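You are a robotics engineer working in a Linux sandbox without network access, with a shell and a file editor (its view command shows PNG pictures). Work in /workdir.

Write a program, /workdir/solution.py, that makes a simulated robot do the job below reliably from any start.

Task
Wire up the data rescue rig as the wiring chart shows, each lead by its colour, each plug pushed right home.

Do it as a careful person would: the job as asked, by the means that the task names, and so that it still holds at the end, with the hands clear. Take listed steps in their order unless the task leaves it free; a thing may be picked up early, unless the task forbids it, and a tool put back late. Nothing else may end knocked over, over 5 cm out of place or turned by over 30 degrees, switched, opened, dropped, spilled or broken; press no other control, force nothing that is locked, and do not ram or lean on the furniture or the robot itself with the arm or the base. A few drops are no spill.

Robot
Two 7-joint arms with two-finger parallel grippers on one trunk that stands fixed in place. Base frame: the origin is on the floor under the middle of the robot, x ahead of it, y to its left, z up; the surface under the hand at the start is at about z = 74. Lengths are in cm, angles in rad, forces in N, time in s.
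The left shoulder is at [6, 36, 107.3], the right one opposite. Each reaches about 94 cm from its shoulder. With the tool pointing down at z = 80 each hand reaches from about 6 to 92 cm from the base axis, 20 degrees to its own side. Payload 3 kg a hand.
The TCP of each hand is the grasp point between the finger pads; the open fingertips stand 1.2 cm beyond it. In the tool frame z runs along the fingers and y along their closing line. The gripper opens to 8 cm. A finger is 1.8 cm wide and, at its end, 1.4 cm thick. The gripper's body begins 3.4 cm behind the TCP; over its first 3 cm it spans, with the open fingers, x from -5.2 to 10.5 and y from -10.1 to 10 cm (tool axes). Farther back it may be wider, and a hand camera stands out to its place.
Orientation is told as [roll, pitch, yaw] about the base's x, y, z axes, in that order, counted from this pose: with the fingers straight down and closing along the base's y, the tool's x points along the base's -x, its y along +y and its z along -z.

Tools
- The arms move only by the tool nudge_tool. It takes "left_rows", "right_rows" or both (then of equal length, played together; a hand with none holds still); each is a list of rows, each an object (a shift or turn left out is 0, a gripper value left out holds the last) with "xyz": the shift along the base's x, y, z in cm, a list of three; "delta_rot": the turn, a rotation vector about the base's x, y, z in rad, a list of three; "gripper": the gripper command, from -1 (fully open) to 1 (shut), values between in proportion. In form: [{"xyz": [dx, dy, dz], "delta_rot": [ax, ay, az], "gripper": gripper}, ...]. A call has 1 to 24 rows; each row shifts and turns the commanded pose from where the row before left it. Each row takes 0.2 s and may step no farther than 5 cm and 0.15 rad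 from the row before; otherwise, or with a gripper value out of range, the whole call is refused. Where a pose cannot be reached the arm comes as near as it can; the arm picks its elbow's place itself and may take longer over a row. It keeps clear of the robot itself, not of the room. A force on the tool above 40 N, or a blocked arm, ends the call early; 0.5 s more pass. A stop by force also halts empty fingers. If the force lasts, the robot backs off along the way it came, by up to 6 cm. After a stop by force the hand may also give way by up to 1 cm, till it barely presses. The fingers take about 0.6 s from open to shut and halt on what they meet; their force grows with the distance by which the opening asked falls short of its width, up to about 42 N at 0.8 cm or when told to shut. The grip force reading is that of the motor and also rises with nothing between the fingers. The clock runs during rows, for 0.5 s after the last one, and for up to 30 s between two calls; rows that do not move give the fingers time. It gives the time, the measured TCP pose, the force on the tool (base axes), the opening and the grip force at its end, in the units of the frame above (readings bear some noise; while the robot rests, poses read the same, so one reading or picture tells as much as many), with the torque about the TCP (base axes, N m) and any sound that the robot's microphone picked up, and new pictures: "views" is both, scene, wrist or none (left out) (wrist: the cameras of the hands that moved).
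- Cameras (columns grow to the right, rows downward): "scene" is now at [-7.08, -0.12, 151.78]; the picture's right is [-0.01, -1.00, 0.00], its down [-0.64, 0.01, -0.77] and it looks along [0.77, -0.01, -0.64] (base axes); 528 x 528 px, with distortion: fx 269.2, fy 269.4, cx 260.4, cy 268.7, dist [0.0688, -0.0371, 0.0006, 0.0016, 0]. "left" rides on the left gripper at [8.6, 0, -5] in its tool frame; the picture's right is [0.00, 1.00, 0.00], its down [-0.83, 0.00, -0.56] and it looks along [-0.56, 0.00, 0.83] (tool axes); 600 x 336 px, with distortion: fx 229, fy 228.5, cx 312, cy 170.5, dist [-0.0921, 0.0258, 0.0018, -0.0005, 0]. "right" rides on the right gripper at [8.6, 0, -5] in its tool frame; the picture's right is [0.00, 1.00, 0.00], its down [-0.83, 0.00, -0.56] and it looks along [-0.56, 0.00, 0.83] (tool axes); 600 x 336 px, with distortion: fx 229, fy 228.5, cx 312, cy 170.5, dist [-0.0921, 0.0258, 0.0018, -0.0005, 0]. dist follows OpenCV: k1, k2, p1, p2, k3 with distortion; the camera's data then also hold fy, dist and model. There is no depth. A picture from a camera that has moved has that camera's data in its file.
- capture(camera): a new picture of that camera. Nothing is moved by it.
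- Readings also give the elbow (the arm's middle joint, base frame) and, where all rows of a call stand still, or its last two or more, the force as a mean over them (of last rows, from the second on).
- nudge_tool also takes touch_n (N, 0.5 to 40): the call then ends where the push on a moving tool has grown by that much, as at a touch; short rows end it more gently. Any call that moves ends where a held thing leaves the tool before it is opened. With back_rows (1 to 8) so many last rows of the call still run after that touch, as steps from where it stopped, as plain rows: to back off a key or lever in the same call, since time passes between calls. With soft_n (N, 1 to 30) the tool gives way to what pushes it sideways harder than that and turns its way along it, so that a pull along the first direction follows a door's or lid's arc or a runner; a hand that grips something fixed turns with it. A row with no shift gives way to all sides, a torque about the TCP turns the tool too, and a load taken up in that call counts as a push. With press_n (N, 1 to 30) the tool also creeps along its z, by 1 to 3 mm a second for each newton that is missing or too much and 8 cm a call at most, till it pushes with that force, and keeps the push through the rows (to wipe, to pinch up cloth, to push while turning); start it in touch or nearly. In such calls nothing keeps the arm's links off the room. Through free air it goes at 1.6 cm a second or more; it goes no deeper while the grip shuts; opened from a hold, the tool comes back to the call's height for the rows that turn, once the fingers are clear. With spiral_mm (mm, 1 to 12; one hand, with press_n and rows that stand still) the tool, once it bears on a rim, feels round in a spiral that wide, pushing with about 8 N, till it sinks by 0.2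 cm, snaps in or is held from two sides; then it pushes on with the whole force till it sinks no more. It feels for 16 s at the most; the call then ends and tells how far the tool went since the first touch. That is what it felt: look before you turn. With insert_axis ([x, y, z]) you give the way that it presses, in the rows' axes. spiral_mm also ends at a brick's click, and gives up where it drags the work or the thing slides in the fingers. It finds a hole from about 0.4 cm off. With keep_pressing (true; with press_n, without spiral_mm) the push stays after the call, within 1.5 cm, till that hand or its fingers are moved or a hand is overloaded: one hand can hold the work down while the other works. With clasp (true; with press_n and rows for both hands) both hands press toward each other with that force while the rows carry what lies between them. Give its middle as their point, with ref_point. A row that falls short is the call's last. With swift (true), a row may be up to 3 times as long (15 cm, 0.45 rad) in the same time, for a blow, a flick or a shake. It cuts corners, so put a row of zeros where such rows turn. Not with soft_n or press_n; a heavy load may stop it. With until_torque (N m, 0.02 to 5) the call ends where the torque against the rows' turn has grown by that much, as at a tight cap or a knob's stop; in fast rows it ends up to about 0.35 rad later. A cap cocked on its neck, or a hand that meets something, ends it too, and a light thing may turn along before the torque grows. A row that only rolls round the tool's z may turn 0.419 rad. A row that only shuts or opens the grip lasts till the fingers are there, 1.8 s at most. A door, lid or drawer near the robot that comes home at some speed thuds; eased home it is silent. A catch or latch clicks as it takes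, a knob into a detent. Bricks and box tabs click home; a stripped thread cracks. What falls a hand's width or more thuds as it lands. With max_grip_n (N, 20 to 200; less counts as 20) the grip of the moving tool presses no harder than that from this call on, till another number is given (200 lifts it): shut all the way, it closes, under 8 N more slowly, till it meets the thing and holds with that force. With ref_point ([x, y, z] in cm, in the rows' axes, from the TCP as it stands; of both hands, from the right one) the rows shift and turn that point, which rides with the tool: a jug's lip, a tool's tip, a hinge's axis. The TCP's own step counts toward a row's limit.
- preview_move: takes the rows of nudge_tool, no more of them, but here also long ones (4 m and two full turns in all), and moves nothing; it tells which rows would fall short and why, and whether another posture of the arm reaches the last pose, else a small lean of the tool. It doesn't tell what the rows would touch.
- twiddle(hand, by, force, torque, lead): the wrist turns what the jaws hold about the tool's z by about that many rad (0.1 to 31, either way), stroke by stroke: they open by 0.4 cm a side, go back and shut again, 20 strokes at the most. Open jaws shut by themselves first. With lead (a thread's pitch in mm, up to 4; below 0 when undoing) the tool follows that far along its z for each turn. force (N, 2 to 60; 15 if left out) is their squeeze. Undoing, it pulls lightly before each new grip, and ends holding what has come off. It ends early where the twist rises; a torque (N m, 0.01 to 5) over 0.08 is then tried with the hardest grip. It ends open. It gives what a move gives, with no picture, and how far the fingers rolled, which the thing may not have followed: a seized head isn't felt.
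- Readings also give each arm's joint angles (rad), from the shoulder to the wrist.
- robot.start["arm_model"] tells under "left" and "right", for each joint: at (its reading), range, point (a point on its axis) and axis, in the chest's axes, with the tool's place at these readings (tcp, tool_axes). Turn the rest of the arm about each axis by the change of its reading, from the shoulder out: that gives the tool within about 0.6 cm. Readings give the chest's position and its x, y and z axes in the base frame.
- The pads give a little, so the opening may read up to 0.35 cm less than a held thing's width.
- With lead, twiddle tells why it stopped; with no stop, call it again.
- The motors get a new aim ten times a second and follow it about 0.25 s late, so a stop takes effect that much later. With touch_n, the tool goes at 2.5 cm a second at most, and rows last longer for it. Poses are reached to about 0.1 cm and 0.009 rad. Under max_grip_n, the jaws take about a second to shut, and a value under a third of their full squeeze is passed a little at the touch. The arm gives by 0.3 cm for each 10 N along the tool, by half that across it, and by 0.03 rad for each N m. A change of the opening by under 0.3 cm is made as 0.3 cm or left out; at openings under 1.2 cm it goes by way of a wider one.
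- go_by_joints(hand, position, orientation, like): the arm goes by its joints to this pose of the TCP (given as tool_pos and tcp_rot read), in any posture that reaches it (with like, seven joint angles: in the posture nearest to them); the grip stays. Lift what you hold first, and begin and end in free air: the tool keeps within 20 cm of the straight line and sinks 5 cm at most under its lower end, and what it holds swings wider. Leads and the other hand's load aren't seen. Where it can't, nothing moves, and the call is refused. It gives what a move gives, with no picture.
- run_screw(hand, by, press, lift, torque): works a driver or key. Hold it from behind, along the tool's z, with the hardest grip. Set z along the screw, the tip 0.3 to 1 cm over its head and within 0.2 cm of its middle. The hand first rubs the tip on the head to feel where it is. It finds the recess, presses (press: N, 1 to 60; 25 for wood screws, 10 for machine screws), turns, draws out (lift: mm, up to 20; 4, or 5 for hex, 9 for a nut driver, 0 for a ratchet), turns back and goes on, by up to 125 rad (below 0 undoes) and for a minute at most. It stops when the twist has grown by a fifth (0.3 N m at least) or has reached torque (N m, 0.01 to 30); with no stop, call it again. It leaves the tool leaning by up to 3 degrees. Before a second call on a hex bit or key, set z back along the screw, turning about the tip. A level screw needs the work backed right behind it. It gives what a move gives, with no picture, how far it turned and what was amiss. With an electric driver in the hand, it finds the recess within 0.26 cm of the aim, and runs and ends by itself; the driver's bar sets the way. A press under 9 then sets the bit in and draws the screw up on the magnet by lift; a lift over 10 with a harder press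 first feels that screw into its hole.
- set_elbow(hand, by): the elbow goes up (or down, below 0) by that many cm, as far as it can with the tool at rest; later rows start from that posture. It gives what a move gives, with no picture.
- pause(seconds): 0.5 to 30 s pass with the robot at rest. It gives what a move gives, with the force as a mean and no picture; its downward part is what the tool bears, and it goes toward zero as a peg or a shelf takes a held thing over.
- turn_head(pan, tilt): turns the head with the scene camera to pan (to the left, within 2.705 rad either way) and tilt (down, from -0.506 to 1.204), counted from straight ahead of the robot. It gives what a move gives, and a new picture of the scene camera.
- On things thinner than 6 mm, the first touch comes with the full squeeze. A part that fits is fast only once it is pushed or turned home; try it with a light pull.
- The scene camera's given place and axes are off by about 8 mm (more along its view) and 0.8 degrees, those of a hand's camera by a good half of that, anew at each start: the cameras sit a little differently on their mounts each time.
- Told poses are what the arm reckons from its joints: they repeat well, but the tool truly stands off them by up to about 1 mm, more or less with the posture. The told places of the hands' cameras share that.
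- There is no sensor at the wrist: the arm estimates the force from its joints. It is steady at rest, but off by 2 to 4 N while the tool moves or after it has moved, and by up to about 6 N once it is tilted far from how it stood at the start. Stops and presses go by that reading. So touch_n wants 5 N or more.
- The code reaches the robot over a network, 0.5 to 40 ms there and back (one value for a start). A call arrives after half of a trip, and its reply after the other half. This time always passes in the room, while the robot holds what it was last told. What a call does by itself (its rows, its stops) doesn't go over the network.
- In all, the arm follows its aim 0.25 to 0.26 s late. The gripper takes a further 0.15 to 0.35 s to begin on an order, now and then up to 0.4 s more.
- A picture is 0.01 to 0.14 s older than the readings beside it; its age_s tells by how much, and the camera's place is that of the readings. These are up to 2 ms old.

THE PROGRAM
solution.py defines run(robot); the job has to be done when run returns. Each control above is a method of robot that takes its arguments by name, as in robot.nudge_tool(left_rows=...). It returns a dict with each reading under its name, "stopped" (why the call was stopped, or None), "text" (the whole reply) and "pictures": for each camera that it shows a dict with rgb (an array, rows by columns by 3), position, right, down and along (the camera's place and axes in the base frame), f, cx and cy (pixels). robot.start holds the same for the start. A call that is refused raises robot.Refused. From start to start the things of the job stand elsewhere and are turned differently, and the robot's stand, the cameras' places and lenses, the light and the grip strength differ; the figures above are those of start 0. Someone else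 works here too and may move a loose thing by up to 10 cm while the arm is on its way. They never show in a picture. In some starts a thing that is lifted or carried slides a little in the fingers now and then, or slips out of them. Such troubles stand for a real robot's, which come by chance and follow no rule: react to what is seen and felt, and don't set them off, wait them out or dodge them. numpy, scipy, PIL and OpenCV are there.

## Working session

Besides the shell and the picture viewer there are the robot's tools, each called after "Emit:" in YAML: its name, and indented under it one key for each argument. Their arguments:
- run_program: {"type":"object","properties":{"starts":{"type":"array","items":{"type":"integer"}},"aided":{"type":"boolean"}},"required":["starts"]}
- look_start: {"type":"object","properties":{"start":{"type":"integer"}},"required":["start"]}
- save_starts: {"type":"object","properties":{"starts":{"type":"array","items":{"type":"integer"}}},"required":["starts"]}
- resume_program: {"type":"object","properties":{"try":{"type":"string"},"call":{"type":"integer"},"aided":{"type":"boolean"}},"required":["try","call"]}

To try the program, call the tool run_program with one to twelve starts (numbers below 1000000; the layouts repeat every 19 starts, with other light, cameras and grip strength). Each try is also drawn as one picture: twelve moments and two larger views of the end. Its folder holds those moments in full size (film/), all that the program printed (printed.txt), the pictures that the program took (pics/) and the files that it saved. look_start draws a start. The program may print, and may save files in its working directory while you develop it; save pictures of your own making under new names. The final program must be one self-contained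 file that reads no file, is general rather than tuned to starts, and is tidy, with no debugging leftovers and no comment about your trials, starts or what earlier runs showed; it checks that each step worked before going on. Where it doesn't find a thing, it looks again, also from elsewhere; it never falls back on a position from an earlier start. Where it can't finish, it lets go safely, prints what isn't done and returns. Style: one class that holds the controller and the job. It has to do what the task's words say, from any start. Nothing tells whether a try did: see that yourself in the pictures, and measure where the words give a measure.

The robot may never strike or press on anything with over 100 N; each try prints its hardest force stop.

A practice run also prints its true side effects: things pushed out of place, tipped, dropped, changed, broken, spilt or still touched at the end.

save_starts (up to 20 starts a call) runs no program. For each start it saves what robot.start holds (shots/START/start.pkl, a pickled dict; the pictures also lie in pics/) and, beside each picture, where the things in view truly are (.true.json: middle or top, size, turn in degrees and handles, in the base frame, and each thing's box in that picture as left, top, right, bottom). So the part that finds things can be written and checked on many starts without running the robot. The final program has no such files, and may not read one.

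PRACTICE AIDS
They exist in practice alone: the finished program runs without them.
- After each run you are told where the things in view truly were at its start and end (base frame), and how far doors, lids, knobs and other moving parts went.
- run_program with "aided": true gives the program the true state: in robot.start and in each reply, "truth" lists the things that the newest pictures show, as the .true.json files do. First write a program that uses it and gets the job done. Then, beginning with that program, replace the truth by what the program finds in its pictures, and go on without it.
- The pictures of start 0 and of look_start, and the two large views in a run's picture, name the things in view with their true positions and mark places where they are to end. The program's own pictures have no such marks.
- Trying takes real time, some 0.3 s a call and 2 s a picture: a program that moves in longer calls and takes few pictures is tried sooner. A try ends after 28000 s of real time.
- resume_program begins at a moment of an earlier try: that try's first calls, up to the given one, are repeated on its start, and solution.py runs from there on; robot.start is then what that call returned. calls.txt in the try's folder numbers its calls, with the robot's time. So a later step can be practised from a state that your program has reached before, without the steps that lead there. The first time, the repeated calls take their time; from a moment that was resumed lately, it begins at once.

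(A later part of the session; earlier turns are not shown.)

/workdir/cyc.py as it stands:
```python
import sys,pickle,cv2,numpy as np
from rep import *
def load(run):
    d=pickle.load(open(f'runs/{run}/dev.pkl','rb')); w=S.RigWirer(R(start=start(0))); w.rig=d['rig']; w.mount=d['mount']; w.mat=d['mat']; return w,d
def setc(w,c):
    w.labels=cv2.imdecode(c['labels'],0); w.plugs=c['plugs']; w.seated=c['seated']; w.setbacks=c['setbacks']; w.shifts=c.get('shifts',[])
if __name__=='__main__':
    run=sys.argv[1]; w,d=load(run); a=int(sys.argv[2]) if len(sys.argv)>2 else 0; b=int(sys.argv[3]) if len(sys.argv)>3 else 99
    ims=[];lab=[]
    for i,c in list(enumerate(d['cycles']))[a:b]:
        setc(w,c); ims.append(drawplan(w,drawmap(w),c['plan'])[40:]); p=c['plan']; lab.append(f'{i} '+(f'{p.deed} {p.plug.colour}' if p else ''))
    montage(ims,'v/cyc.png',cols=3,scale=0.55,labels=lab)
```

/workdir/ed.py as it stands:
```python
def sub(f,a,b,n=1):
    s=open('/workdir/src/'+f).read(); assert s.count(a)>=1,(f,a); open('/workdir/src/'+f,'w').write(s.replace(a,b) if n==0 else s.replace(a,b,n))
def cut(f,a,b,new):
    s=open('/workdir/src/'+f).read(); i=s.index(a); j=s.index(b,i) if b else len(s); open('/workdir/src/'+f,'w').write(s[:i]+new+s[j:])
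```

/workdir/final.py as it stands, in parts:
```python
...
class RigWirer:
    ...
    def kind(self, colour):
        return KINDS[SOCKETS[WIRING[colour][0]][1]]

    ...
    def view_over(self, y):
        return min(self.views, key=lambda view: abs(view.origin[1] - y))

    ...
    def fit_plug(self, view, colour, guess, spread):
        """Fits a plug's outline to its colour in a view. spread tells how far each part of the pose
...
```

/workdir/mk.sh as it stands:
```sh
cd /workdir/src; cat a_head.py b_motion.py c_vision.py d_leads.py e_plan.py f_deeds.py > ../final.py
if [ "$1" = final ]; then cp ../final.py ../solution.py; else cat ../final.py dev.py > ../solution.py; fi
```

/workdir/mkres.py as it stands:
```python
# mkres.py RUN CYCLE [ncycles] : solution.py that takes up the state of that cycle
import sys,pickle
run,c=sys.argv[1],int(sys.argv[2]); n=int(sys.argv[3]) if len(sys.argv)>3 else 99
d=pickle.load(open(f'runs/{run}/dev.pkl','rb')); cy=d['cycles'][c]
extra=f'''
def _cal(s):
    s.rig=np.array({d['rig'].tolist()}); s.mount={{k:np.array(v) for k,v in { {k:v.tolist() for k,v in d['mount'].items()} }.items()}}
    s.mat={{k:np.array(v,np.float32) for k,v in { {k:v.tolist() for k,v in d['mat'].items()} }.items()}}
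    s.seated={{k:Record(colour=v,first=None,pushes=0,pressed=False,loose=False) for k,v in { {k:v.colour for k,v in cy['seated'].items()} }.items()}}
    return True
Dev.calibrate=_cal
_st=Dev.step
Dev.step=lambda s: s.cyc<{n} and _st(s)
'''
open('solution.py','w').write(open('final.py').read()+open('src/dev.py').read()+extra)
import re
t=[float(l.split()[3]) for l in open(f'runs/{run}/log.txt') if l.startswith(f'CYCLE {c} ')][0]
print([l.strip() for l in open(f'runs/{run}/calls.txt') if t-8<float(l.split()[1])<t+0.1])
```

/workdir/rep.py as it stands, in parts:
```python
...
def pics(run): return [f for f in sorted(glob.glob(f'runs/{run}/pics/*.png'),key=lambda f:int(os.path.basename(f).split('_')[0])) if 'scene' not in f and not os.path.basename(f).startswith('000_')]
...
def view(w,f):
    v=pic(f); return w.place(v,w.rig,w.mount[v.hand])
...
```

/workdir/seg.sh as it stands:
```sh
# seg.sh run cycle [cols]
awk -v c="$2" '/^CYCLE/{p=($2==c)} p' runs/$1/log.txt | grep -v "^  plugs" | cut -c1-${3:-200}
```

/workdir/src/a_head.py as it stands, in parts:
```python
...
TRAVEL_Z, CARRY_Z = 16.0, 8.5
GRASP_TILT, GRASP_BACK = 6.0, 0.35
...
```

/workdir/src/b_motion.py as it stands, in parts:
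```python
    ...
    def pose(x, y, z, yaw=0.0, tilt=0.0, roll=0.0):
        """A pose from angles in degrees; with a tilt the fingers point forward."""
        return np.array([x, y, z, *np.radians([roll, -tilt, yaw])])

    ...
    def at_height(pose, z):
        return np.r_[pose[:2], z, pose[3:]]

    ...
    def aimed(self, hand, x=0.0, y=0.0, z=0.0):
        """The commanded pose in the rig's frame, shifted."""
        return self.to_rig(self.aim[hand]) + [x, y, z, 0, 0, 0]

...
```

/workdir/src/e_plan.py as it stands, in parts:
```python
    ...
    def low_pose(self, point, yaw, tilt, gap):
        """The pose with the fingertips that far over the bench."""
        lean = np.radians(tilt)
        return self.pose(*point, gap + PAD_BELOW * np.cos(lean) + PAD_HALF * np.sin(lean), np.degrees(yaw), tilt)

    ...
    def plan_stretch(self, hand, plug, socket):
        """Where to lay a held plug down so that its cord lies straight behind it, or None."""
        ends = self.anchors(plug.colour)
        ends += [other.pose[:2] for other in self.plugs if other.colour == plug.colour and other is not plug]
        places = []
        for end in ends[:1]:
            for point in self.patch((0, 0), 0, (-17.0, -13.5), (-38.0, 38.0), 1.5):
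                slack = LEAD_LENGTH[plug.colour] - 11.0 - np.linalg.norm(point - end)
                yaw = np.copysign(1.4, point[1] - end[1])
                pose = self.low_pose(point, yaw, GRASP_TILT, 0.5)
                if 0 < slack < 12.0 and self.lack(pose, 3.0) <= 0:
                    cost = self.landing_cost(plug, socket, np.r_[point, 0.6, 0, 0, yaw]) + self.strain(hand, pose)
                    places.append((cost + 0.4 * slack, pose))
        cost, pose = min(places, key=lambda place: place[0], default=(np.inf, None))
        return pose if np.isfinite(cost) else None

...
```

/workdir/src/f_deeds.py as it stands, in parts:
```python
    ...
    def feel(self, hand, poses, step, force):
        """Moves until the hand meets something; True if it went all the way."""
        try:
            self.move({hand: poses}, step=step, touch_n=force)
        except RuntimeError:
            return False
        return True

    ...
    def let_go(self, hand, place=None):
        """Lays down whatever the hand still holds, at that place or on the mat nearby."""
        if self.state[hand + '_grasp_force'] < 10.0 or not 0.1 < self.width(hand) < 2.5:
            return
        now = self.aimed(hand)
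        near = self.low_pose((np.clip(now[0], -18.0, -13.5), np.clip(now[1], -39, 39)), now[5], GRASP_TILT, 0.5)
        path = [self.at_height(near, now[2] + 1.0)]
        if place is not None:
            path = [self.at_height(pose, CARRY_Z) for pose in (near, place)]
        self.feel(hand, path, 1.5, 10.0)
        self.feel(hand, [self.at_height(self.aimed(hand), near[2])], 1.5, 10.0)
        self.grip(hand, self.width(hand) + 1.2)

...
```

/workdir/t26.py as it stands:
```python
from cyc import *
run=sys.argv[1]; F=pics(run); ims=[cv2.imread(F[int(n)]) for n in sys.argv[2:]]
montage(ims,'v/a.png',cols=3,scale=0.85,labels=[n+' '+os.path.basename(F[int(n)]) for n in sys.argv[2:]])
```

View /workdir/v/a.png

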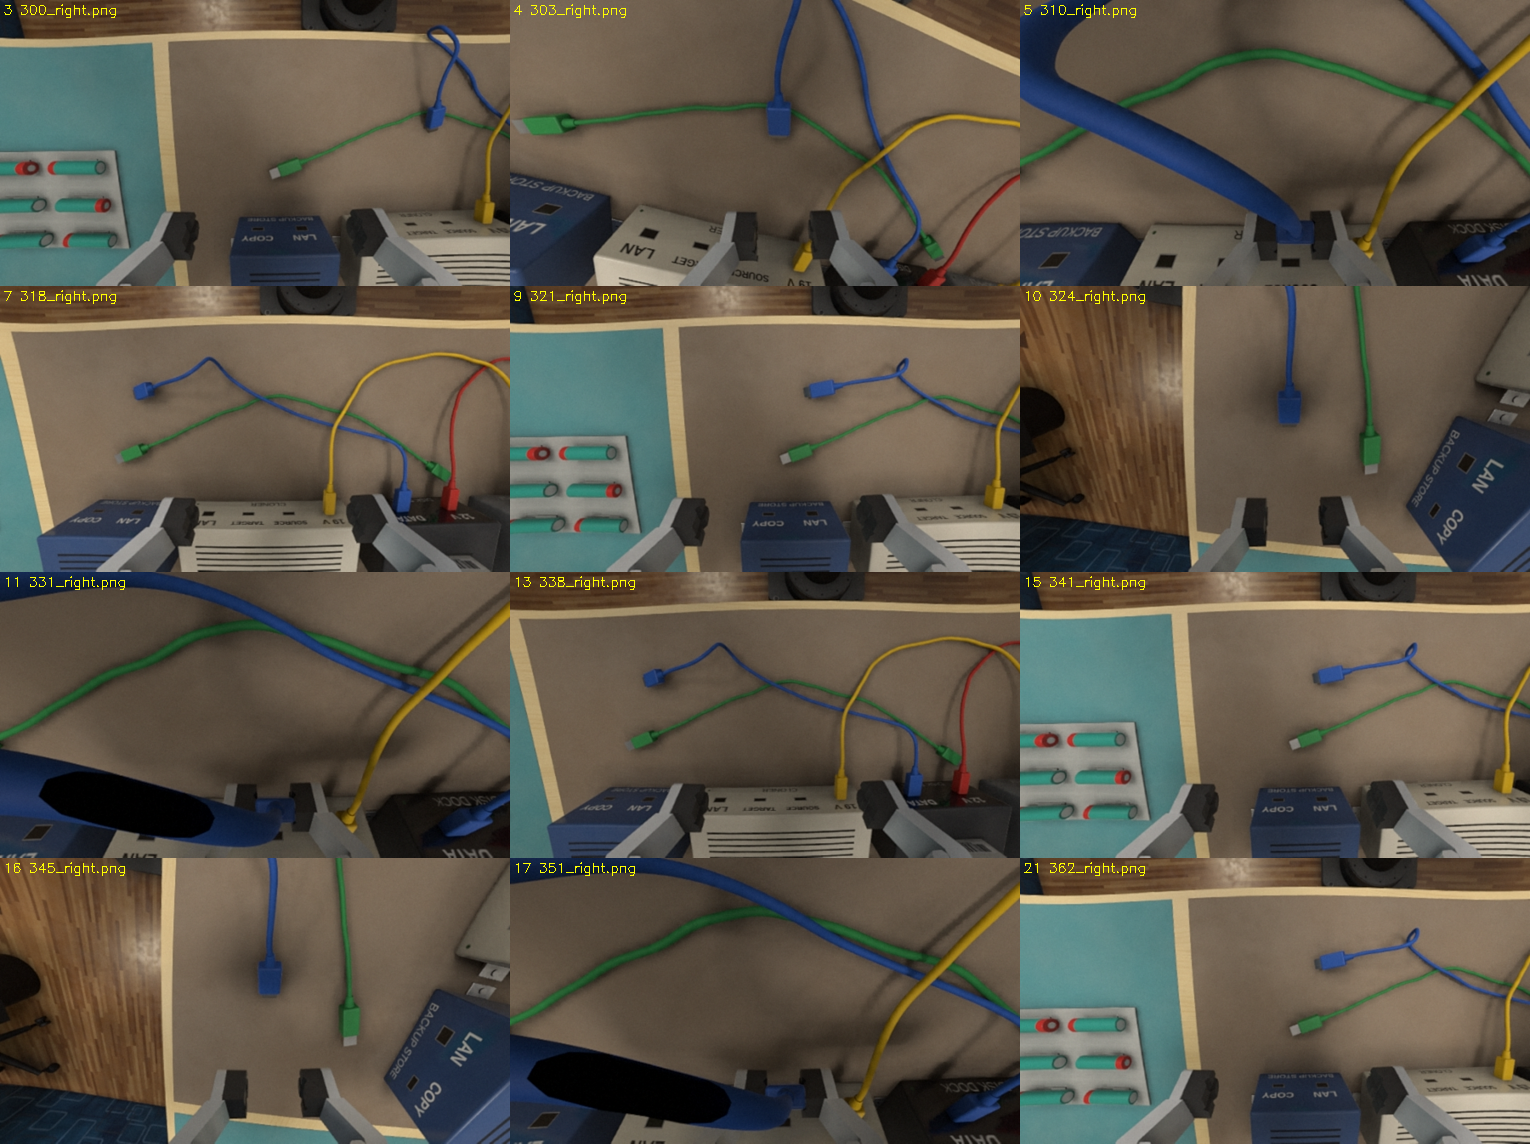

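```bash
cd /workdir; cat > e1.py <<'E'
from ed import *
sub('e_plan.py','LEAD_LENGTH[plug.colour] - 11.0 - np.linalg.norm(point - end)','LEAD_LENGTH[plug.colour] - 5.0 - np.linalg.norm(point - end)')
sub('e_plan.py','pose = self.low_pose(point, yaw, GRASP_TILT, 0.5)','pose = self.low_pose(point, yaw, GRASP_TILT, 2.5)')
sub('e_plan.py','places.append((cost + 0.4 * slack, pose))','places.append((cost + 0.8 * slack, pose))')
sub('f_deeds.py','''        path = [self.at_height(near, now[2] + 1.0)]
        if place is not None:
            path = [self.at_height(pose, CARRY_Z) for pose in (near, place)]
        self.feel(hand, path, 1.5, 10.0)
        self.feel(hand, [self.at_height(self.aimed(hand), near[2])], 1.5, 10.0)
''','''        if place is None:
            path, place = [self.at_height(near, now[2] + 1.0)], near
        else:
            path = [self.at_height(pose, CARRY_Z) for pose in (near, place)]
        self.feel(hand, path, 1.5, 8.0)
        self.feel(hand, [self.at_height(self.aimed(hand), place[2])], 1.5, 10.0)
''')
E
python e1.py; bash mk.sh; python mkres.py 016_start66 11 3
```

```text
['255 426.6 s nudge_tool', '256 427.7 s nudge_tool', '257 429.4 s nudge_tool', '258 432.3 s nudge_tool', '259 432.3 s capture', '260 432.4 s capture', '261 434.3 s nudge_tool', '262 434.3 s capture', '263 434.3 s capture']
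```

Emit:
resume_program:
  try: "016_start66"
  call: 257

```text
start 66: the program ran to its end; ended at 605 s after 83 calls; force stops 0; side effects: none; picture: runs/018_start66/film.png
truly, at the start (base frame, cm): red lead middle [50.9, 6.2, 74.5]; red plug middle [57.8, 27.1, 74.6], turned -15.0 degrees; red plug middle [46.3, -15.1, 74.6], turned 180.0 degrees; yellow lead middle [45.3, -1.9, 74.3]; yellow plug middle [46.5, 23.6, 74.6], turned -3.0 degrees; yellow plug middle [44.1, -27.4, 74.6], turned 177.0 degrees; blue lead middle [47.2, -14.4, 74.3]; blue plug middle [37.6, 2.7, 72.3], turned 66.0 degrees; blue plug middle [47.0, -35.5, 74.5], turned 167.0 degrees; green lead middle [58.8, -16.5, 74.3]; green plug middle [60.6, 5.7, 74.6], turned -5.0 degrees; green plug middle [57.0, -38.6, 74.6], turned 175.0 degrees; lithium cell middle [56.5, -64.7, 75.3], turned -90.0 degrees; lithium cell middle [61.7, -64.7, 75.3], turned 90.0 degrees; lithium cell middle [66.9, -64.7, 75.3], turned -90.0 degrees; lithium cell middle [56.5, -74.3, 75.3], turned 90.0 degrees
truly, at the end (base frame, cm): red lead middle [51.2, 11.3, 75.5]; red plug middle [62.2, 20.3, 77.2], turned -90.0 degrees; red plug middle [62.2, 2.7, 77.2], turned -90.0 degrees; yellow lead middle [50.3, -0.3, 75.4]; yellow plug middle [62.2, 12.7, 77.2], turned -90.0 degrees; yellow plug middle [62.2, -12.8, 77.2], turned -90.0 degrees; blue lead middle [51.2, -19.0, 75.5]; blue plug middle [47.3, -38.0, 75.0], turned 113.0 degrees; blue plug middle [62.2, -3.7, 77.2], turned -90.0 degrees; green lead middle [53.0, -16.7, 74.3]; green plug middle [59.8, 3.3, 74.6], turned -33.0 degrees; green plug middle [56.7, -37.5, 74.6], turned -159.0 degrees; soft brush middle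 [50.0, 46.3, 79.9], turned -90.0 degrees; swab tube middle [56.6, 46.3, 79.7], turned -90.0 degrees; screen cleaner middle [53.3, 39.7, 79.6], turned -90.0 degrees; lithium cell middle [56.5, -64.7, 75.3], turned -90.0 degrees
Trying again: the blue plug has slipped
Trying again: the blue plug has slipped
Trying again: the blue plug has slipped
Not done: blue into cloner SOURCE, green into cloner LAN, green into store LAN
 0:g-b! 1:g-bx! 2:g-b!
```

```bash
cd /workdir; for c in 0 1 2; do bash seg.sh 018_start66 $c 120 | grep "fit pic\|PLAN\|grip\|push\|stopped\| 8\.[45]" ; done; python t26.py 018_start66 7 9 10 11 12 14 16 17 18
```

```text
  PLAN grasp blue [-13.1   -9.07   0.5    0.     0.    18.73] cost 0.5 {'socket': 'cloner SOURCE', 'hand': 'right', 'gap
   fit pic 4 blue guess [-13.1   -9.07   0.5    0.     0.    18.73] -> [-13.01  -9.04   0.5    0.     0.    19.  ] 0.11
     grip right 1.65 25.3  
   fit pic 5 blue guess [-6.24 -7.59  3.23  0.    0.11  0.13] -> [-6.24 -7.69  3.23  0.    0.11  0.13] 0.52
   fit pic 5 blue guess [-6.24 -7.59  3.23  0.    0.11  0.13] -> [ -6.24  -7.88   2.89   0.   -41.67   0.13] 0.58
     468.2 right [-15.87 -30.43   8.49   0.    -5.79 -80.08] lag [ 0.04 -0.12  0.01] F [-2.  1. -0.] 1.65 [-0.3  0.2  0.
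     grip right 2.84 0.1  
  PLAN grasp blue [-14.33 -27.95   0.5    0.     0.   -91.54] cost 0.4 {'socket': 'cloner SOURCE', 'hand': 'right', 'gap
   fit pic 10 blue guess [-14.33 -27.95   0.5    0.     0.   -91.54] -> [-14.2  -28.1    0.5    0.     0.   -93.05] 0.13
     grip right 1.65 24.7  
   fit pic 11 blue guess [-6.39 -7.6   3.18 -0.34  0.23 -0.3 ] -> [-6.39 -7.49  3.18 -0.34  0.23 -0.3 ] 0.36
   fit pic 11 blue guess [-6.39 -7.6   3.18 -0.34  0.23 -0.3 ] -> [-6.39 -7.51  3.43 -0.34 11.35 -0.3 ] 0.29
   start push [ -2.79  -7.69   3.92  -0.34 -15.    -0.07]
   push (False, np.float64(1.731823870644294))
   fit pic 12 blue guess [-4.87 -7.71  3.25 -0.06  2.24 -0.22] -> [-4.87 -7.66  3.25 -0.06  2.24 -0.22] 0.77
   fit pic 12 blue guess [-4.87 -7.71  3.25 -0.06  2.24 -0.22] -> [ -4.87  -7.65   4.15  -0.06 -18.3   -0.22] 0.37
     545.3 right [-15.95 -30.61   8.4    0.    -5.9  -80.08] lag [0.12 0.06 0.1 ] F [-1.  2. -1.] 1.65 [ 0.1  0.2 -0.2  
     grip right 2.84 0.0  
  PLAN grasp blue [-14.26 -26.89   0.5    0.     0.   -84.61] cost 3.2 {'socket': 'cloner SOURCE', 'hand': 'right', 'gap
   fit pic 17 blue guess [-14.26 -26.89   0.5    0.     0.   -84.61] -> [-14.15 -27.07   0.5    0.     0.   -86.28] 0.11
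     grip right 1.65 24.9  
   fit pic 18 blue guess [-6.55 -7.62  3.13 -0.4   0.29 -0.37] -> [-6.55 -8.04  3.13 -0.4   0.29 -0.37] 0.52
   fit pic 18 blue guess [-6.55 -7.62  3.13 -0.4   0.29 -0.37] -> [-6.55 -8.2   3.17 -0.4  -4.44 -0.37] 0.5
     596.9 right [-16.16 -30.51   8.4   -0.06  -5.9  -80.2 ] lag [ 0.33 -0.04  0.1 ] F [-1.  1.  0.] 1.65 [ 0.3  0.2 -0.
     grip right 2.84 0.0  
```

View /workdir/v/a.png

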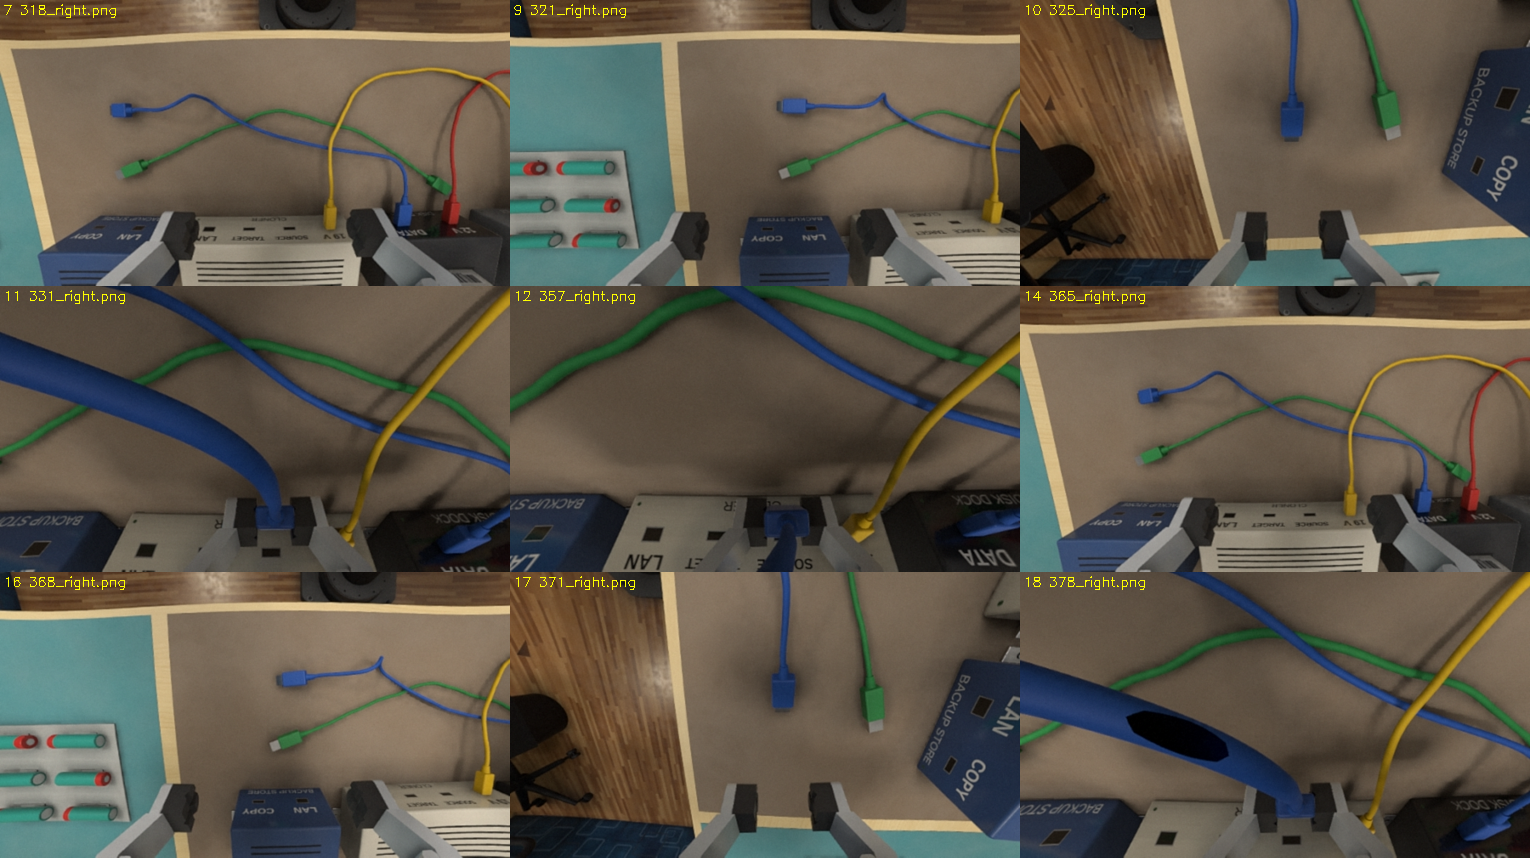

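```bash
cd /workdir; cat > t28.py <<'E'
from cyc import *
import time
def pitch(w,hover,colour,pose):
    k=w.kind(colour); side=sorted(w.views,key=lambda v:abs(v.origin[1]-pose[1]))[1]; out=[]
    for a in (0,12,20,28,36,44,52):
        t=np.radians(a); z=max(k.height/2*np.cos(t)+1.4*np.sin(t),0.25*np.cos(t)+(1.4+k.tip)*np.sin(t))
        c=hover.origin+(pose[:3]-hover.origin)*(hover.origin[2]-z)/(hover.origin[2]-pose[2])
        g=np.r_[c,0,t,pose[5]]
        p,m=w.fit_plug(side,colour,g,(0.015,0.015,0,0,0,0.01))
        out.append(m)
    return np.array(out),side
res=[]
for run in sys.argv[1:]:
    w,d=load(run); F=pics(run); t0=time.time()
    for i,c in enumerate(d['cycles']):
        p=c['plan']
        if p is None or p.deed!='grasp': continue
        f=[f for f in d['fits'] if f[0]==c['pic']+4]
        if not f or f[0][4]>0.35: continue
        w.views=[view(w,F[c['pic']+k]) for k in range(4)]
        m,side=pitch(w,view(w,F[c['pic']+4]),p.plug.colour,f[0][3])
        nxt=[f[4] for f in d['fits'] if f[0]==c['pic']+5]
        res.append(m)
        if m.argmin()>0 or m[0]>0.3 or (nxt and nxt[0]>0.25): print(run,i,p.plug.colour,f[0][3][:2].round(0),m.round(2),np.round(nxt,2))
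print(len(res))
E
python t28.py 016_start66 018_start66 017_start66 016_start70 016_start74 016_start68 016_start67 016_start69
```

```text
016_start66 1 red [-11.  -7.] [0.13 0.12 0.13 0.15 0.19 0.26 0.53] [0.09 0.08]
016_start66 3 blue [-16. -23.] [0.16 0.14 0.15 0.16 0.19 0.23 0.32] [0.14 0.12]
016_start66 4 yellow [-19. -16.] [0.14 0.13 0.15 0.2  0.3  0.41 0.49] [0.08 0.09]
016_start66 10 blue [-21. -16.] [0.27 0.25 0.16 0.12 0.14 0.17 0.25] [0.62 0.51]
016_start66 11 blue [-13.  -9.] [0.31 0.18 0.12 0.1  0.14 0.27 0.43] [0.57 0.61]
016_start66 13 green [-13. -28.] [0.1  0.08 0.09 0.12 0.16 0.23 0.48] [0.1  0.08]
016_start66 14 blue [-11. -18.] [0.16 0.12 0.09 0.1  0.15 0.25 0.37] [0.52 0.51]
016_start66 17 blue [-12. -10.] [0.33 0.19 0.12 0.1  0.14 0.28 0.45] [0.63 0.4 ]
016_start66 18 blue [-12. -11.] [0.32 0.17 0.11 0.11 0.21 0.4  0.58] [0.6  0.53]
016_start66 19 blue [-13.  -8.] [0.31 0.18 0.11 0.1  0.12 0.22 0.37] [0.59 0.52]
016_start66 22 blue [-13. -12.] [0.33 0.2  0.13 0.09 0.13 0.27 0.45] [0.97 0.3 ]
016_start66 24 blue [-13. -13.] [0.31 0.18 0.12 0.1  0.13 0.25 0.4 ] [0.97 0.37]
016_start66 28 blue [-14. -15.] [0.24 0.16 0.11 0.09 0.11 0.2  0.34] [0.98 0.31]
016_start66 31 blue [-15. -14.] [0.26 0.16 0.11 0.09 0.12 0.21 0.37] [0.99 0.31]
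016_start66 32 blue [-14.  -8.] [0.32 0.18 0.12 0.1  0.12 0.21 0.36] [0.6  0.52]
016_start66 36 blue [-17. -13.] [0.28 0.17 0.11 0.09 0.11 0.18 0.31] [0.95 0.31]
016_start66 40 blue [-16. -14.] [0.26 0.15 0.11 0.09 0.11 0.19 0.34] [0.97 0.31]
016_start66 44 blue [-17. -12.] [0.31 0.18 0.12 0.09 0.11 0.19 0.34] [0.97 0.31]
016_start66 51 blue [-12. -15.] [0.16 0.1  0.1  0.14 0.23 0.39 0.52] [0.33 0.15]
018_start66 0 blue [-13.  -9.] [0.35 0.2  0.13 0.1  0.14 0.26 0.43] [0.52 0.58]
018_start66 1 blue [-14. -28.] [0.16 0.11 0.1  0.11 0.14 0.2  0.36] [0.36 0.29]
018_start66 2 blue [-14. -27.] [0.19 0.13 0.1  0.09 0.12 0.18 0.35] [0.52 0.5 ]
017_start66 0 blue [-13.  -9.] [0.33 0.18 0.12 0.1  0.14 0.28 0.44] [0.6 0.5]
017_start66 1 blue [-14. -25.] [0.21 0.15 0.11 0.08 0.11 0.19 0.32] [0.98 0.43]
017_start66 2 blue [-14. -25.] [0.21 0.15 0.11 0.08 0.11 0.19 0.31] [1.01 0.43]
017_start66 6 green [-12. -28.] [0.1  0.09 0.1  0.12 0.16 0.21 0.47] [0.1  0.08]
017_start66 7 blue [-17. -23.] [0.25 0.17 0.12 0.08 0.09 0.16 0.29] [1.   0.34]
017_start66 8 blue [-17. -20.] [0.2  0.15 0.11 0.1  0.11 0.15 0.21] [0.98 0.34]
017_start66 11 blue [-17. -23.] [0.13 0.13 0.13 0.17 0.22 0.32 0.46] [0.23 0.12]
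017_start66 13 green [-14. -17.] [0.11 0.11 0.13 0.16 0.22 0.32 0.48] [0.1  0.08]
016_start70 1 green [-13. -25.] [0.11 0.09 0.1  0.11 0.13 0.15 0.32] [0.08 0.08]
016_start70 3 red [-13.  30.] [0.1  0.09 0.1  0.11 0.14 0.26 0.35] [0.12 0.08]
016_start70 7 red [-17.  -6.] [0.09 0.08 0.1  0.13 0.18 0.25 0.53] [0.09 0.09]
016_start70 8 blue [-15.   8.] [0.11 0.11 0.12 0.15 0.21 0.28 0.42] []
016_start70 10 green [-13.  -1.] [0.15 0.15 0.14 0.18 0.24 0.32 0.4 ] [0.08 0.08]
016_start70 14 yellow [-13.  26.] [0.1  0.09 0.1  0.11 0.15 0.22 0.52] [0.07 0.08]
016_start70 16 blue [-17.  10.] [0.12 0.13 0.17 0.23 0.31 0.47 0.66] [0.31 0.2 ]
016_start74 0 yellow [-2. 40.] [0.15 0.15 0.19 0.22 0.38 0.37 0.49] [0.1  0.09]
016_start74 6 yellow [-19.  -5.] [0.13 0.13 0.13 0.14 0.15 0.17 0.3 ] [0.09 0.09]
016_start74 7 blue [-18. -24.] [0.15 0.15 0.16 0.19 0.21 0.26 0.36] [0.19 0.1 ]
016_start74 8 blue [-12.  10.] [0.13 0.18 0.22 0.3  0.4  0.45 0.53] [0.3  0.14]
016_start74 10 green [-12. -28.] [0.1  0.09 0.09 0.11 0.13 0.15 0.39] [0.07 0.07]
016_start74 11 green [-10. -11.] [0.17 0.17 0.19 0.24 0.34 0.49 0.65] []
016_start68 0 red [-19. -24.] [0.12 0.11 0.14 0.17 0.23 0.33 0.47] [0.11 0.09]
016_start68 3 yellow [-18.  25.] [0.12 0.11 0.1  0.1  0.13 0.17 0.4 ] [0.33 0.14]
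016_start68 5 blue [-14. -25.] [0.16 0.15 0.16 0.19 0.2  0.25 0.33] [0.12 0.11]
016_start68 9 green [-13. -38.] [0.1  0.09 0.1  0.12 0.21 0.39 0.57] [1.   0.73]
016_start68 10 green [-13. -40.] [0.14 0.14 0.15 0.18 0.36 0.53 0.54] [0.08 0.08]
016_start67 0 red [-19.  -4.] [0.12 0.1  0.11 0.14 0.17 0.23 0.38] [0.09 0.09]
016_start67 1 yellow [-13.  21.] [0.16 0.15 0.14 0.14 0.16 0.21 0.31] [0.1  0.09]
016_start67 4 green [-16. -32.] [0.1  0.1  0.11 0.13 0.17 0.3  0.42] [0.09 0.08]
016_start67 6 green [-12.  -7.] [0.11 0.1  0.13 0.24 0.41 0.52 0.57] [0.13 0.08]
016_start67 7 yellow [-14. -11.] [0.16 0.16 0.18 0.22 0.32 0.37 0.41] [0.08 0.09]
016_start69 0 green [-13. -26.] [0.11 0.09 0.09 0.1  0.11 0.12 0.29] [0.09 0.08]
016_start69 4 yellow [-12. -15.] [0.15 0.14 0.16 0.19 0.23 0.28 0.35] [0.09 0.09]
016_start69 8 blue [-12. -13.] [0.17 0.17 0.19 0.22 0.28 0.37 0.45] [0.13 0.13]
016_start69 10 red [-14.  37.] [0.11 0.11 0.13 0.15 0.24 0.37 0.43] [0.11 0.09]
016_start69 11 red [-16.  10.] [0.24 0.21 0.21 0.23 0.3  0.39 0.5 ] [0.08 0.08]
80
```

```bash
cd /workdir; cat > t28.py <<'E'
from cyc import *
def lift(w,top,colour,pose):
    side=sorted(w.views,key=lambda v:abs(v.origin[1]-pose[1]))[1]
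    p,m=w.fit_plug(side,colour,pose,(0.5,0.5,0,0,0,0.2))
    par=[(pose[:2]-v.origin[:2])/(v.origin[2]-pose[2]) for v in (side,top)]; par=par[0]-par[1]
    return (p-pose)[:2]@par/(par@par),m
res=[]
for run in sys.argv[1:]:
    w,d=load(run); F=pics(run)
    for i,c in enumerate(d['cycles']):
        p=c['plan']
        if p is None or p.deed!='grasp': continue
        f=[f for f in d['fits'] if f[0]==c['pic']+4]
        if not f or f[0][4]>0.35: continue
        w.views=[view(w,F[c['pic']+k]) for k in range(4)]
        a=lift(w,view(w,F[c['pic']+4]),p.plug.colour,f[0][3]); b=lift(w,w.view_over(p.plug.pose[1]),p.plug.colour,p.plug.pose)
        nxt=[f[4] for f in d['fits'] if f[0]==c['pic']+5]
        res.append((*a,*b))
        if abs(a[0])>0.25 or abs(b[0])>0.25 or max(a[1],b[1])>0.3 or (nxt and nxt[0]>0.25): print(run,i,p.plug.colour,f[0][3][:2].round(0),np.round([*a,*b],2),np.round(nxt,2))
res=np.array(res); print(len(res)); print(np.percentile(res[res[:,0]<0.25],[0,5,50,95,100],axis=0))
E
python t28.py $(cd runs; ls -d 01[5678]_*)
```

```text
015_start57 1 yellow [-15. -17.] [0.43 0.14 0.34 0.14] [0.09 0.09]
015_start57 4 green [-15.  -8.] [0.43 0.16 0.48 0.16] [0.08 0.08]
015_start57 6 blue [-14.  19.] [0.34 0.11 0.4  0.11] [0.11 0.11]
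015_start57 7 blue [-11. -14.] [0.44 0.13 0.36 0.13] [0.14 0.12]
015_start58 0 green [-14. -29.] [0.58 0.09 0.18 0.09] [0.07 0.07]
015_start58 2 green [-13.  11.] [0.68 0.16 0.61 0.17] [0.09 0.07]
015_start58 11 blue [-14.  -6.] [0.37 0.17 0.24 0.17] [0.14 0.13]
015_start59 1 yellow [-11.  23.] [0.35 0.14 0.2  0.14] [0.09 0.09]
015_start59 2 yellow [-14. -22.] [0.34 0.14 0.21 0.14] [0.12 0.08]
015_start59 9 green [-12. -14.] [0.31 0.22 0.35 0.22] []
015_start60 2 yellow [-17.  18.] [0.3  0.12 0.29 0.12] [0.09 0.09]
015_start60 4 blue [-11. -14.] [0.32 0.15 0.21 0.15] [0.1 0.1]
015_start60 7 green [-10. -12.] [0.34 0.21 0.3  0.21] []
015_start60 11 red [-15.  23.] [0.28 0.13 0.23 0.13] [0.1 0.1]
015_start61 6 blue [-16. -38.] [0.36 0.12 0.33 0.12] [0.14 0.13]
015_start61 9 green [-17. -14.] [0.08 0.15 0.32 0.15] []
015_start62 6 yellow [-13. -12.] [0.39 0.12 0.35 0.12] [0.12 0.07]
015_start62 12 green [-17.  -3.] [0.45 0.14 0.47 0.14] [0.08 0.08]
015_start63 0 red [-18. -18.] [0.28 0.11 0.23 0.11] [0.09 0.09]
015_start63 4 yellow [-12. -13.] [0.35 0.14 0.35 0.15] [0.11 0.08]
015_start63 7 blue [-16.   4.] [0.11 0.1  0.27 0.1 ] [0.23 0.18]
015_start63 10 green [-11. -11.] [0.35 0.16 0.31 0.16] []
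015_start64 0 red [-18. -15.] [0.25 0.12 0.31 0.12] [0.11 0.08]
015_start64 4 yellow [-13. -14.] [0.3  0.14 0.29 0.14] [0.08 0.08]
015_start64 5 blue [-20. -33.] [0.34 0.12 0.33 0.12] [0.14 0.12]
015_start64 10 green [-19. -13.] [0.03 0.09 0.33 0.09] []
015_start65 3 red [-20.  11.] [0.28 0.1  0.14 0.1 ] [0.16 0.09]
015_start75 0 blue [-20. -22.] [0.26 0.13 0.11 0.13] [0.14 0.11]
015_start75 2 blue [-13.  20.] [0.54 0.12 0.01 0.12] [0.16 0.12]
015_start75 16 red [-15.   9.] [0.26 0.16 0.37 0.16] [0.15 0.08]
015_start75 36 yellow [-13.  17.] [0.33 0.12 0.22 0.12] [0.08 0.09]
016_start66 1 red [-11.  -7.] [0.34 0.11 0.18 0.11] [0.09 0.08]
016_start66 3 blue [-16. -23.] [0.29 0.18 0.31 0.18] [0.14 0.12]
016_start66 4 yellow [-19. -16.] [0.34 0.11 0.27 0.11] [0.08 0.09]
016_start66 10 blue [-21. -16.] [0.79 0.15 0.81 0.15] [0.62 0.51]
016_start66 11 blue [-13.  -9.] [0.74 0.14 0.78 0.14] [0.57 0.61]
016_start66 14 blue [-11. -18.] [0.46 0.12 0.51 0.12] [0.52 0.51]
016_start66 17 blue [-12. -10.] [0.73 0.14 0.83 0.14] [0.63 0.4 ]
016_start66 18 blue [-12. -11.] [0.62 0.15 0.65 0.15] [0.6  0.53]
016_start66 19 blue [-13.  -8.] [0.75 0.13 0.82 0.13] [0.59 0.52]
016_start66 22 blue [-13. -12.] [0.7  0.14 0.83 0.14] [0.97 0.3 ]
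016_start66 24 blue [-13. -13.] [0.75 0.14 0.89 0.14] [0.97 0.37]
016_start66 28 blue [-14. -15.] [0.72 0.14 0.87 0.14] [0.98 0.31]
016_start66 31 blue [-15. -14.] [0.69 0.13 0.8  0.14] [0.99 0.31]
016_start66 32 blue [-14.  -8.] [0.75 0.13 0.84 0.13] [0.6  0.52]
016_start66 36 blue [-17. -13.] [0.72 0.15 0.91 0.15] [0.95 0.31]
016_start66 40 blue [-16. -14.] [0.68 0.15 0.85 0.14] [0.97 0.31]
016_start66 44 blue [-17. -12.] [0.8  0.15 0.92 0.15] [0.97 0.31]
016_start66 51 blue [-12. -15.] [0.41 0.11 0.46 0.11] [0.33 0.15]
016_start67 0 red [-19.  -4.] [0.34 0.11 0.17 0.11] [0.09 0.09]
016_start67 6 green [-12.  -7.] [0.28 0.1  0.22 0.1 ] [0.13 0.08]
016_start67 7 yellow [-14. -11.] [0.32 0.13 0.43 0.13] [0.08 0.09]
016_start68 0 red [-19. -24.] [0.27 0.11 0.12 0.11] [0.11 0.09]
016_start68 3 yellow [-18.  25.] [0.16 0.12 0.07 0.12] [0.33 0.14]
016_start68 7 blue [-13.   7.] [0.31 0.1  0.18 0.1 ] [0.17 0.15]
016_start68 9 green [-13. -38.] [0.08 0.1  0.18 0.1 ] [1.   0.73]
016_start69 0 green [-13. -26.] [-0.32  0.11  0.21  0.11] [0.09 0.08]
016_start69 4 yellow [-12. -15.] [0.25 0.12 0.21 0.12] [0.09 0.09]
016_start69 6 yellow [-15.  35.] [0.25 0.09 0.26 0.09] [0.09 0.09]
016_start69 7 blue [-12.  22.] [0.39 0.12 0.32 0.12] [0.23 0.13]
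016_start69 8 blue [-12. -13.] [0.39 0.13 0.33 0.13] [0.13 0.13]
016_start69 10 red [-14.  37.] [0.21 0.09 0.25 0.09] [0.11 0.09]
016_start69 11 red [-16.  10.] [0.55 0.16 0.61 0.16] [0.08 0.08]
016_start70 10 green [-13.  -1.] [0.5  0.12 0.36 0.12] [0.08 0.08]
016_start70 12 yellow [-14. -13.] [0.3  0.1  0.27 0.1 ] [0.08 0.08]
016_start70 16 blue [-17.  10.] [0.25 0.11 0.34 0.11] [0.31 0.2 ]
016_start71 0 red [-13.  -6.] [0.67 0.11 0.22 0.11] [0.1  0.09]
016_start71 5 blue [-14. -24.] [0.26 0.18 0.3  0.18] [0.12 0.11]
016_start71 7 blue [-12.   3.] [0.41 0.1  0.21 0.1 ] [0.15 0.12]
016_start71 11 green [-12. -12.] [0.24 0.16 0.34 0.16] []
016_start72 0 red [-18. -10.] [0.44 0.1  0.21 0.1 ] [0.12 0.08]
016_start72 2 yellow [-14.  17.] [0.3  0.17 0.35 0.17] [0.13 0.08]
016_start72 5 yellow [-16.  -9.] [0.38 0.1  0.15 0.1 ] [0.12 0.09]
016_start72 11 green [-12. -12.] [0.25 0.19 0.28 0.19] []
016_start73 9 blue [-15. -22.] [0.39 0.17 0.19 0.16] [0.18 0.14]
016_start74 0 yellow [-2. 40.] [0.34 0.09 0.3  0.09] [0.1  0.09]
016_start74 1 yellow [-14.  -9.] [-0.39  0.17 -0.07  0.17] []
016_start74 3 red [-18.  -6.] [-0.49  0.09 -0.26  0.09] [0.09 0.09]
016_start74 4 yellow [-14.  -9.] [-0.34  0.16 -0.14  0.16] []
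016_start74 6 yellow [-19.  -5.] [-0.85  0.09 -0.29  0.09] [0.09 0.09]
016_start74 8 blue [-12.  10.] [0.04 0.13 0.15 0.12] [0.3  0.14]
016_start74 11 green [-10. -11.] [0.26 0.16 0.32 0.16] []
016_start94 0 blue [-20. -22.] [0.58 0.14 0.21 0.14] [0.12 0.12]
016_start94 2 blue [-13.  20.] [0.84 0.13 0.32 0.13] [0.18 0.13]
016_start94 5 green [-12. -32.] [0.3  0.08 0.09 0.08] [0.07 0.07]
016_start94 14 red [-15.  16.] [0.23 0.12 0.33 0.12] [0.09 0.08]
017_start66 0 blue [-13.  -9.] [0.71 0.14 0.81 0.15] [0.6 0.5]
017_start66 1 blue [-14. -25.] [0.46 0.18 0.43 0.18] [0.98 0.43]
017_start66 2 blue [-14. -25.] [0.53 0.18 0.43 0.18] [1.01 0.43]
017_start66 7 blue [-17. -23.] [0.94 0.18 0.57 0.18] [1.   0.34]
017_start66 8 blue [-17. -20.] [0.69 0.14 0.77 0.14] [0.98 0.34]
017_start66 9 green [-12. -13.] [0.45 0.18 0.35 0.18] []
017_start66 11 blue [-17. -23.] [0.57 0.12 0.5  0.12] [0.23 0.12]
018_start66 0 blue [-13.  -9.] [0.77 0.15 0.82 0.15] [0.52 0.58]
018_start66 1 blue [-14. -28.] [0.12 0.16 0.2  0.15] [0.36 0.29]
018_start66 2 blue [-14. -27.] [0.25 0.17 0.29 0.17] [0.52 0.5 ]
204
[[-0.855  0.071 -0.287  0.071]
 [-0.212  0.084 -0.035  0.084]
 [ 0.101  0.109  0.142  0.109]
 [ 0.231  0.169  0.252  0.169]
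 [ 0.25   0.182  0.337  0.181]]
```

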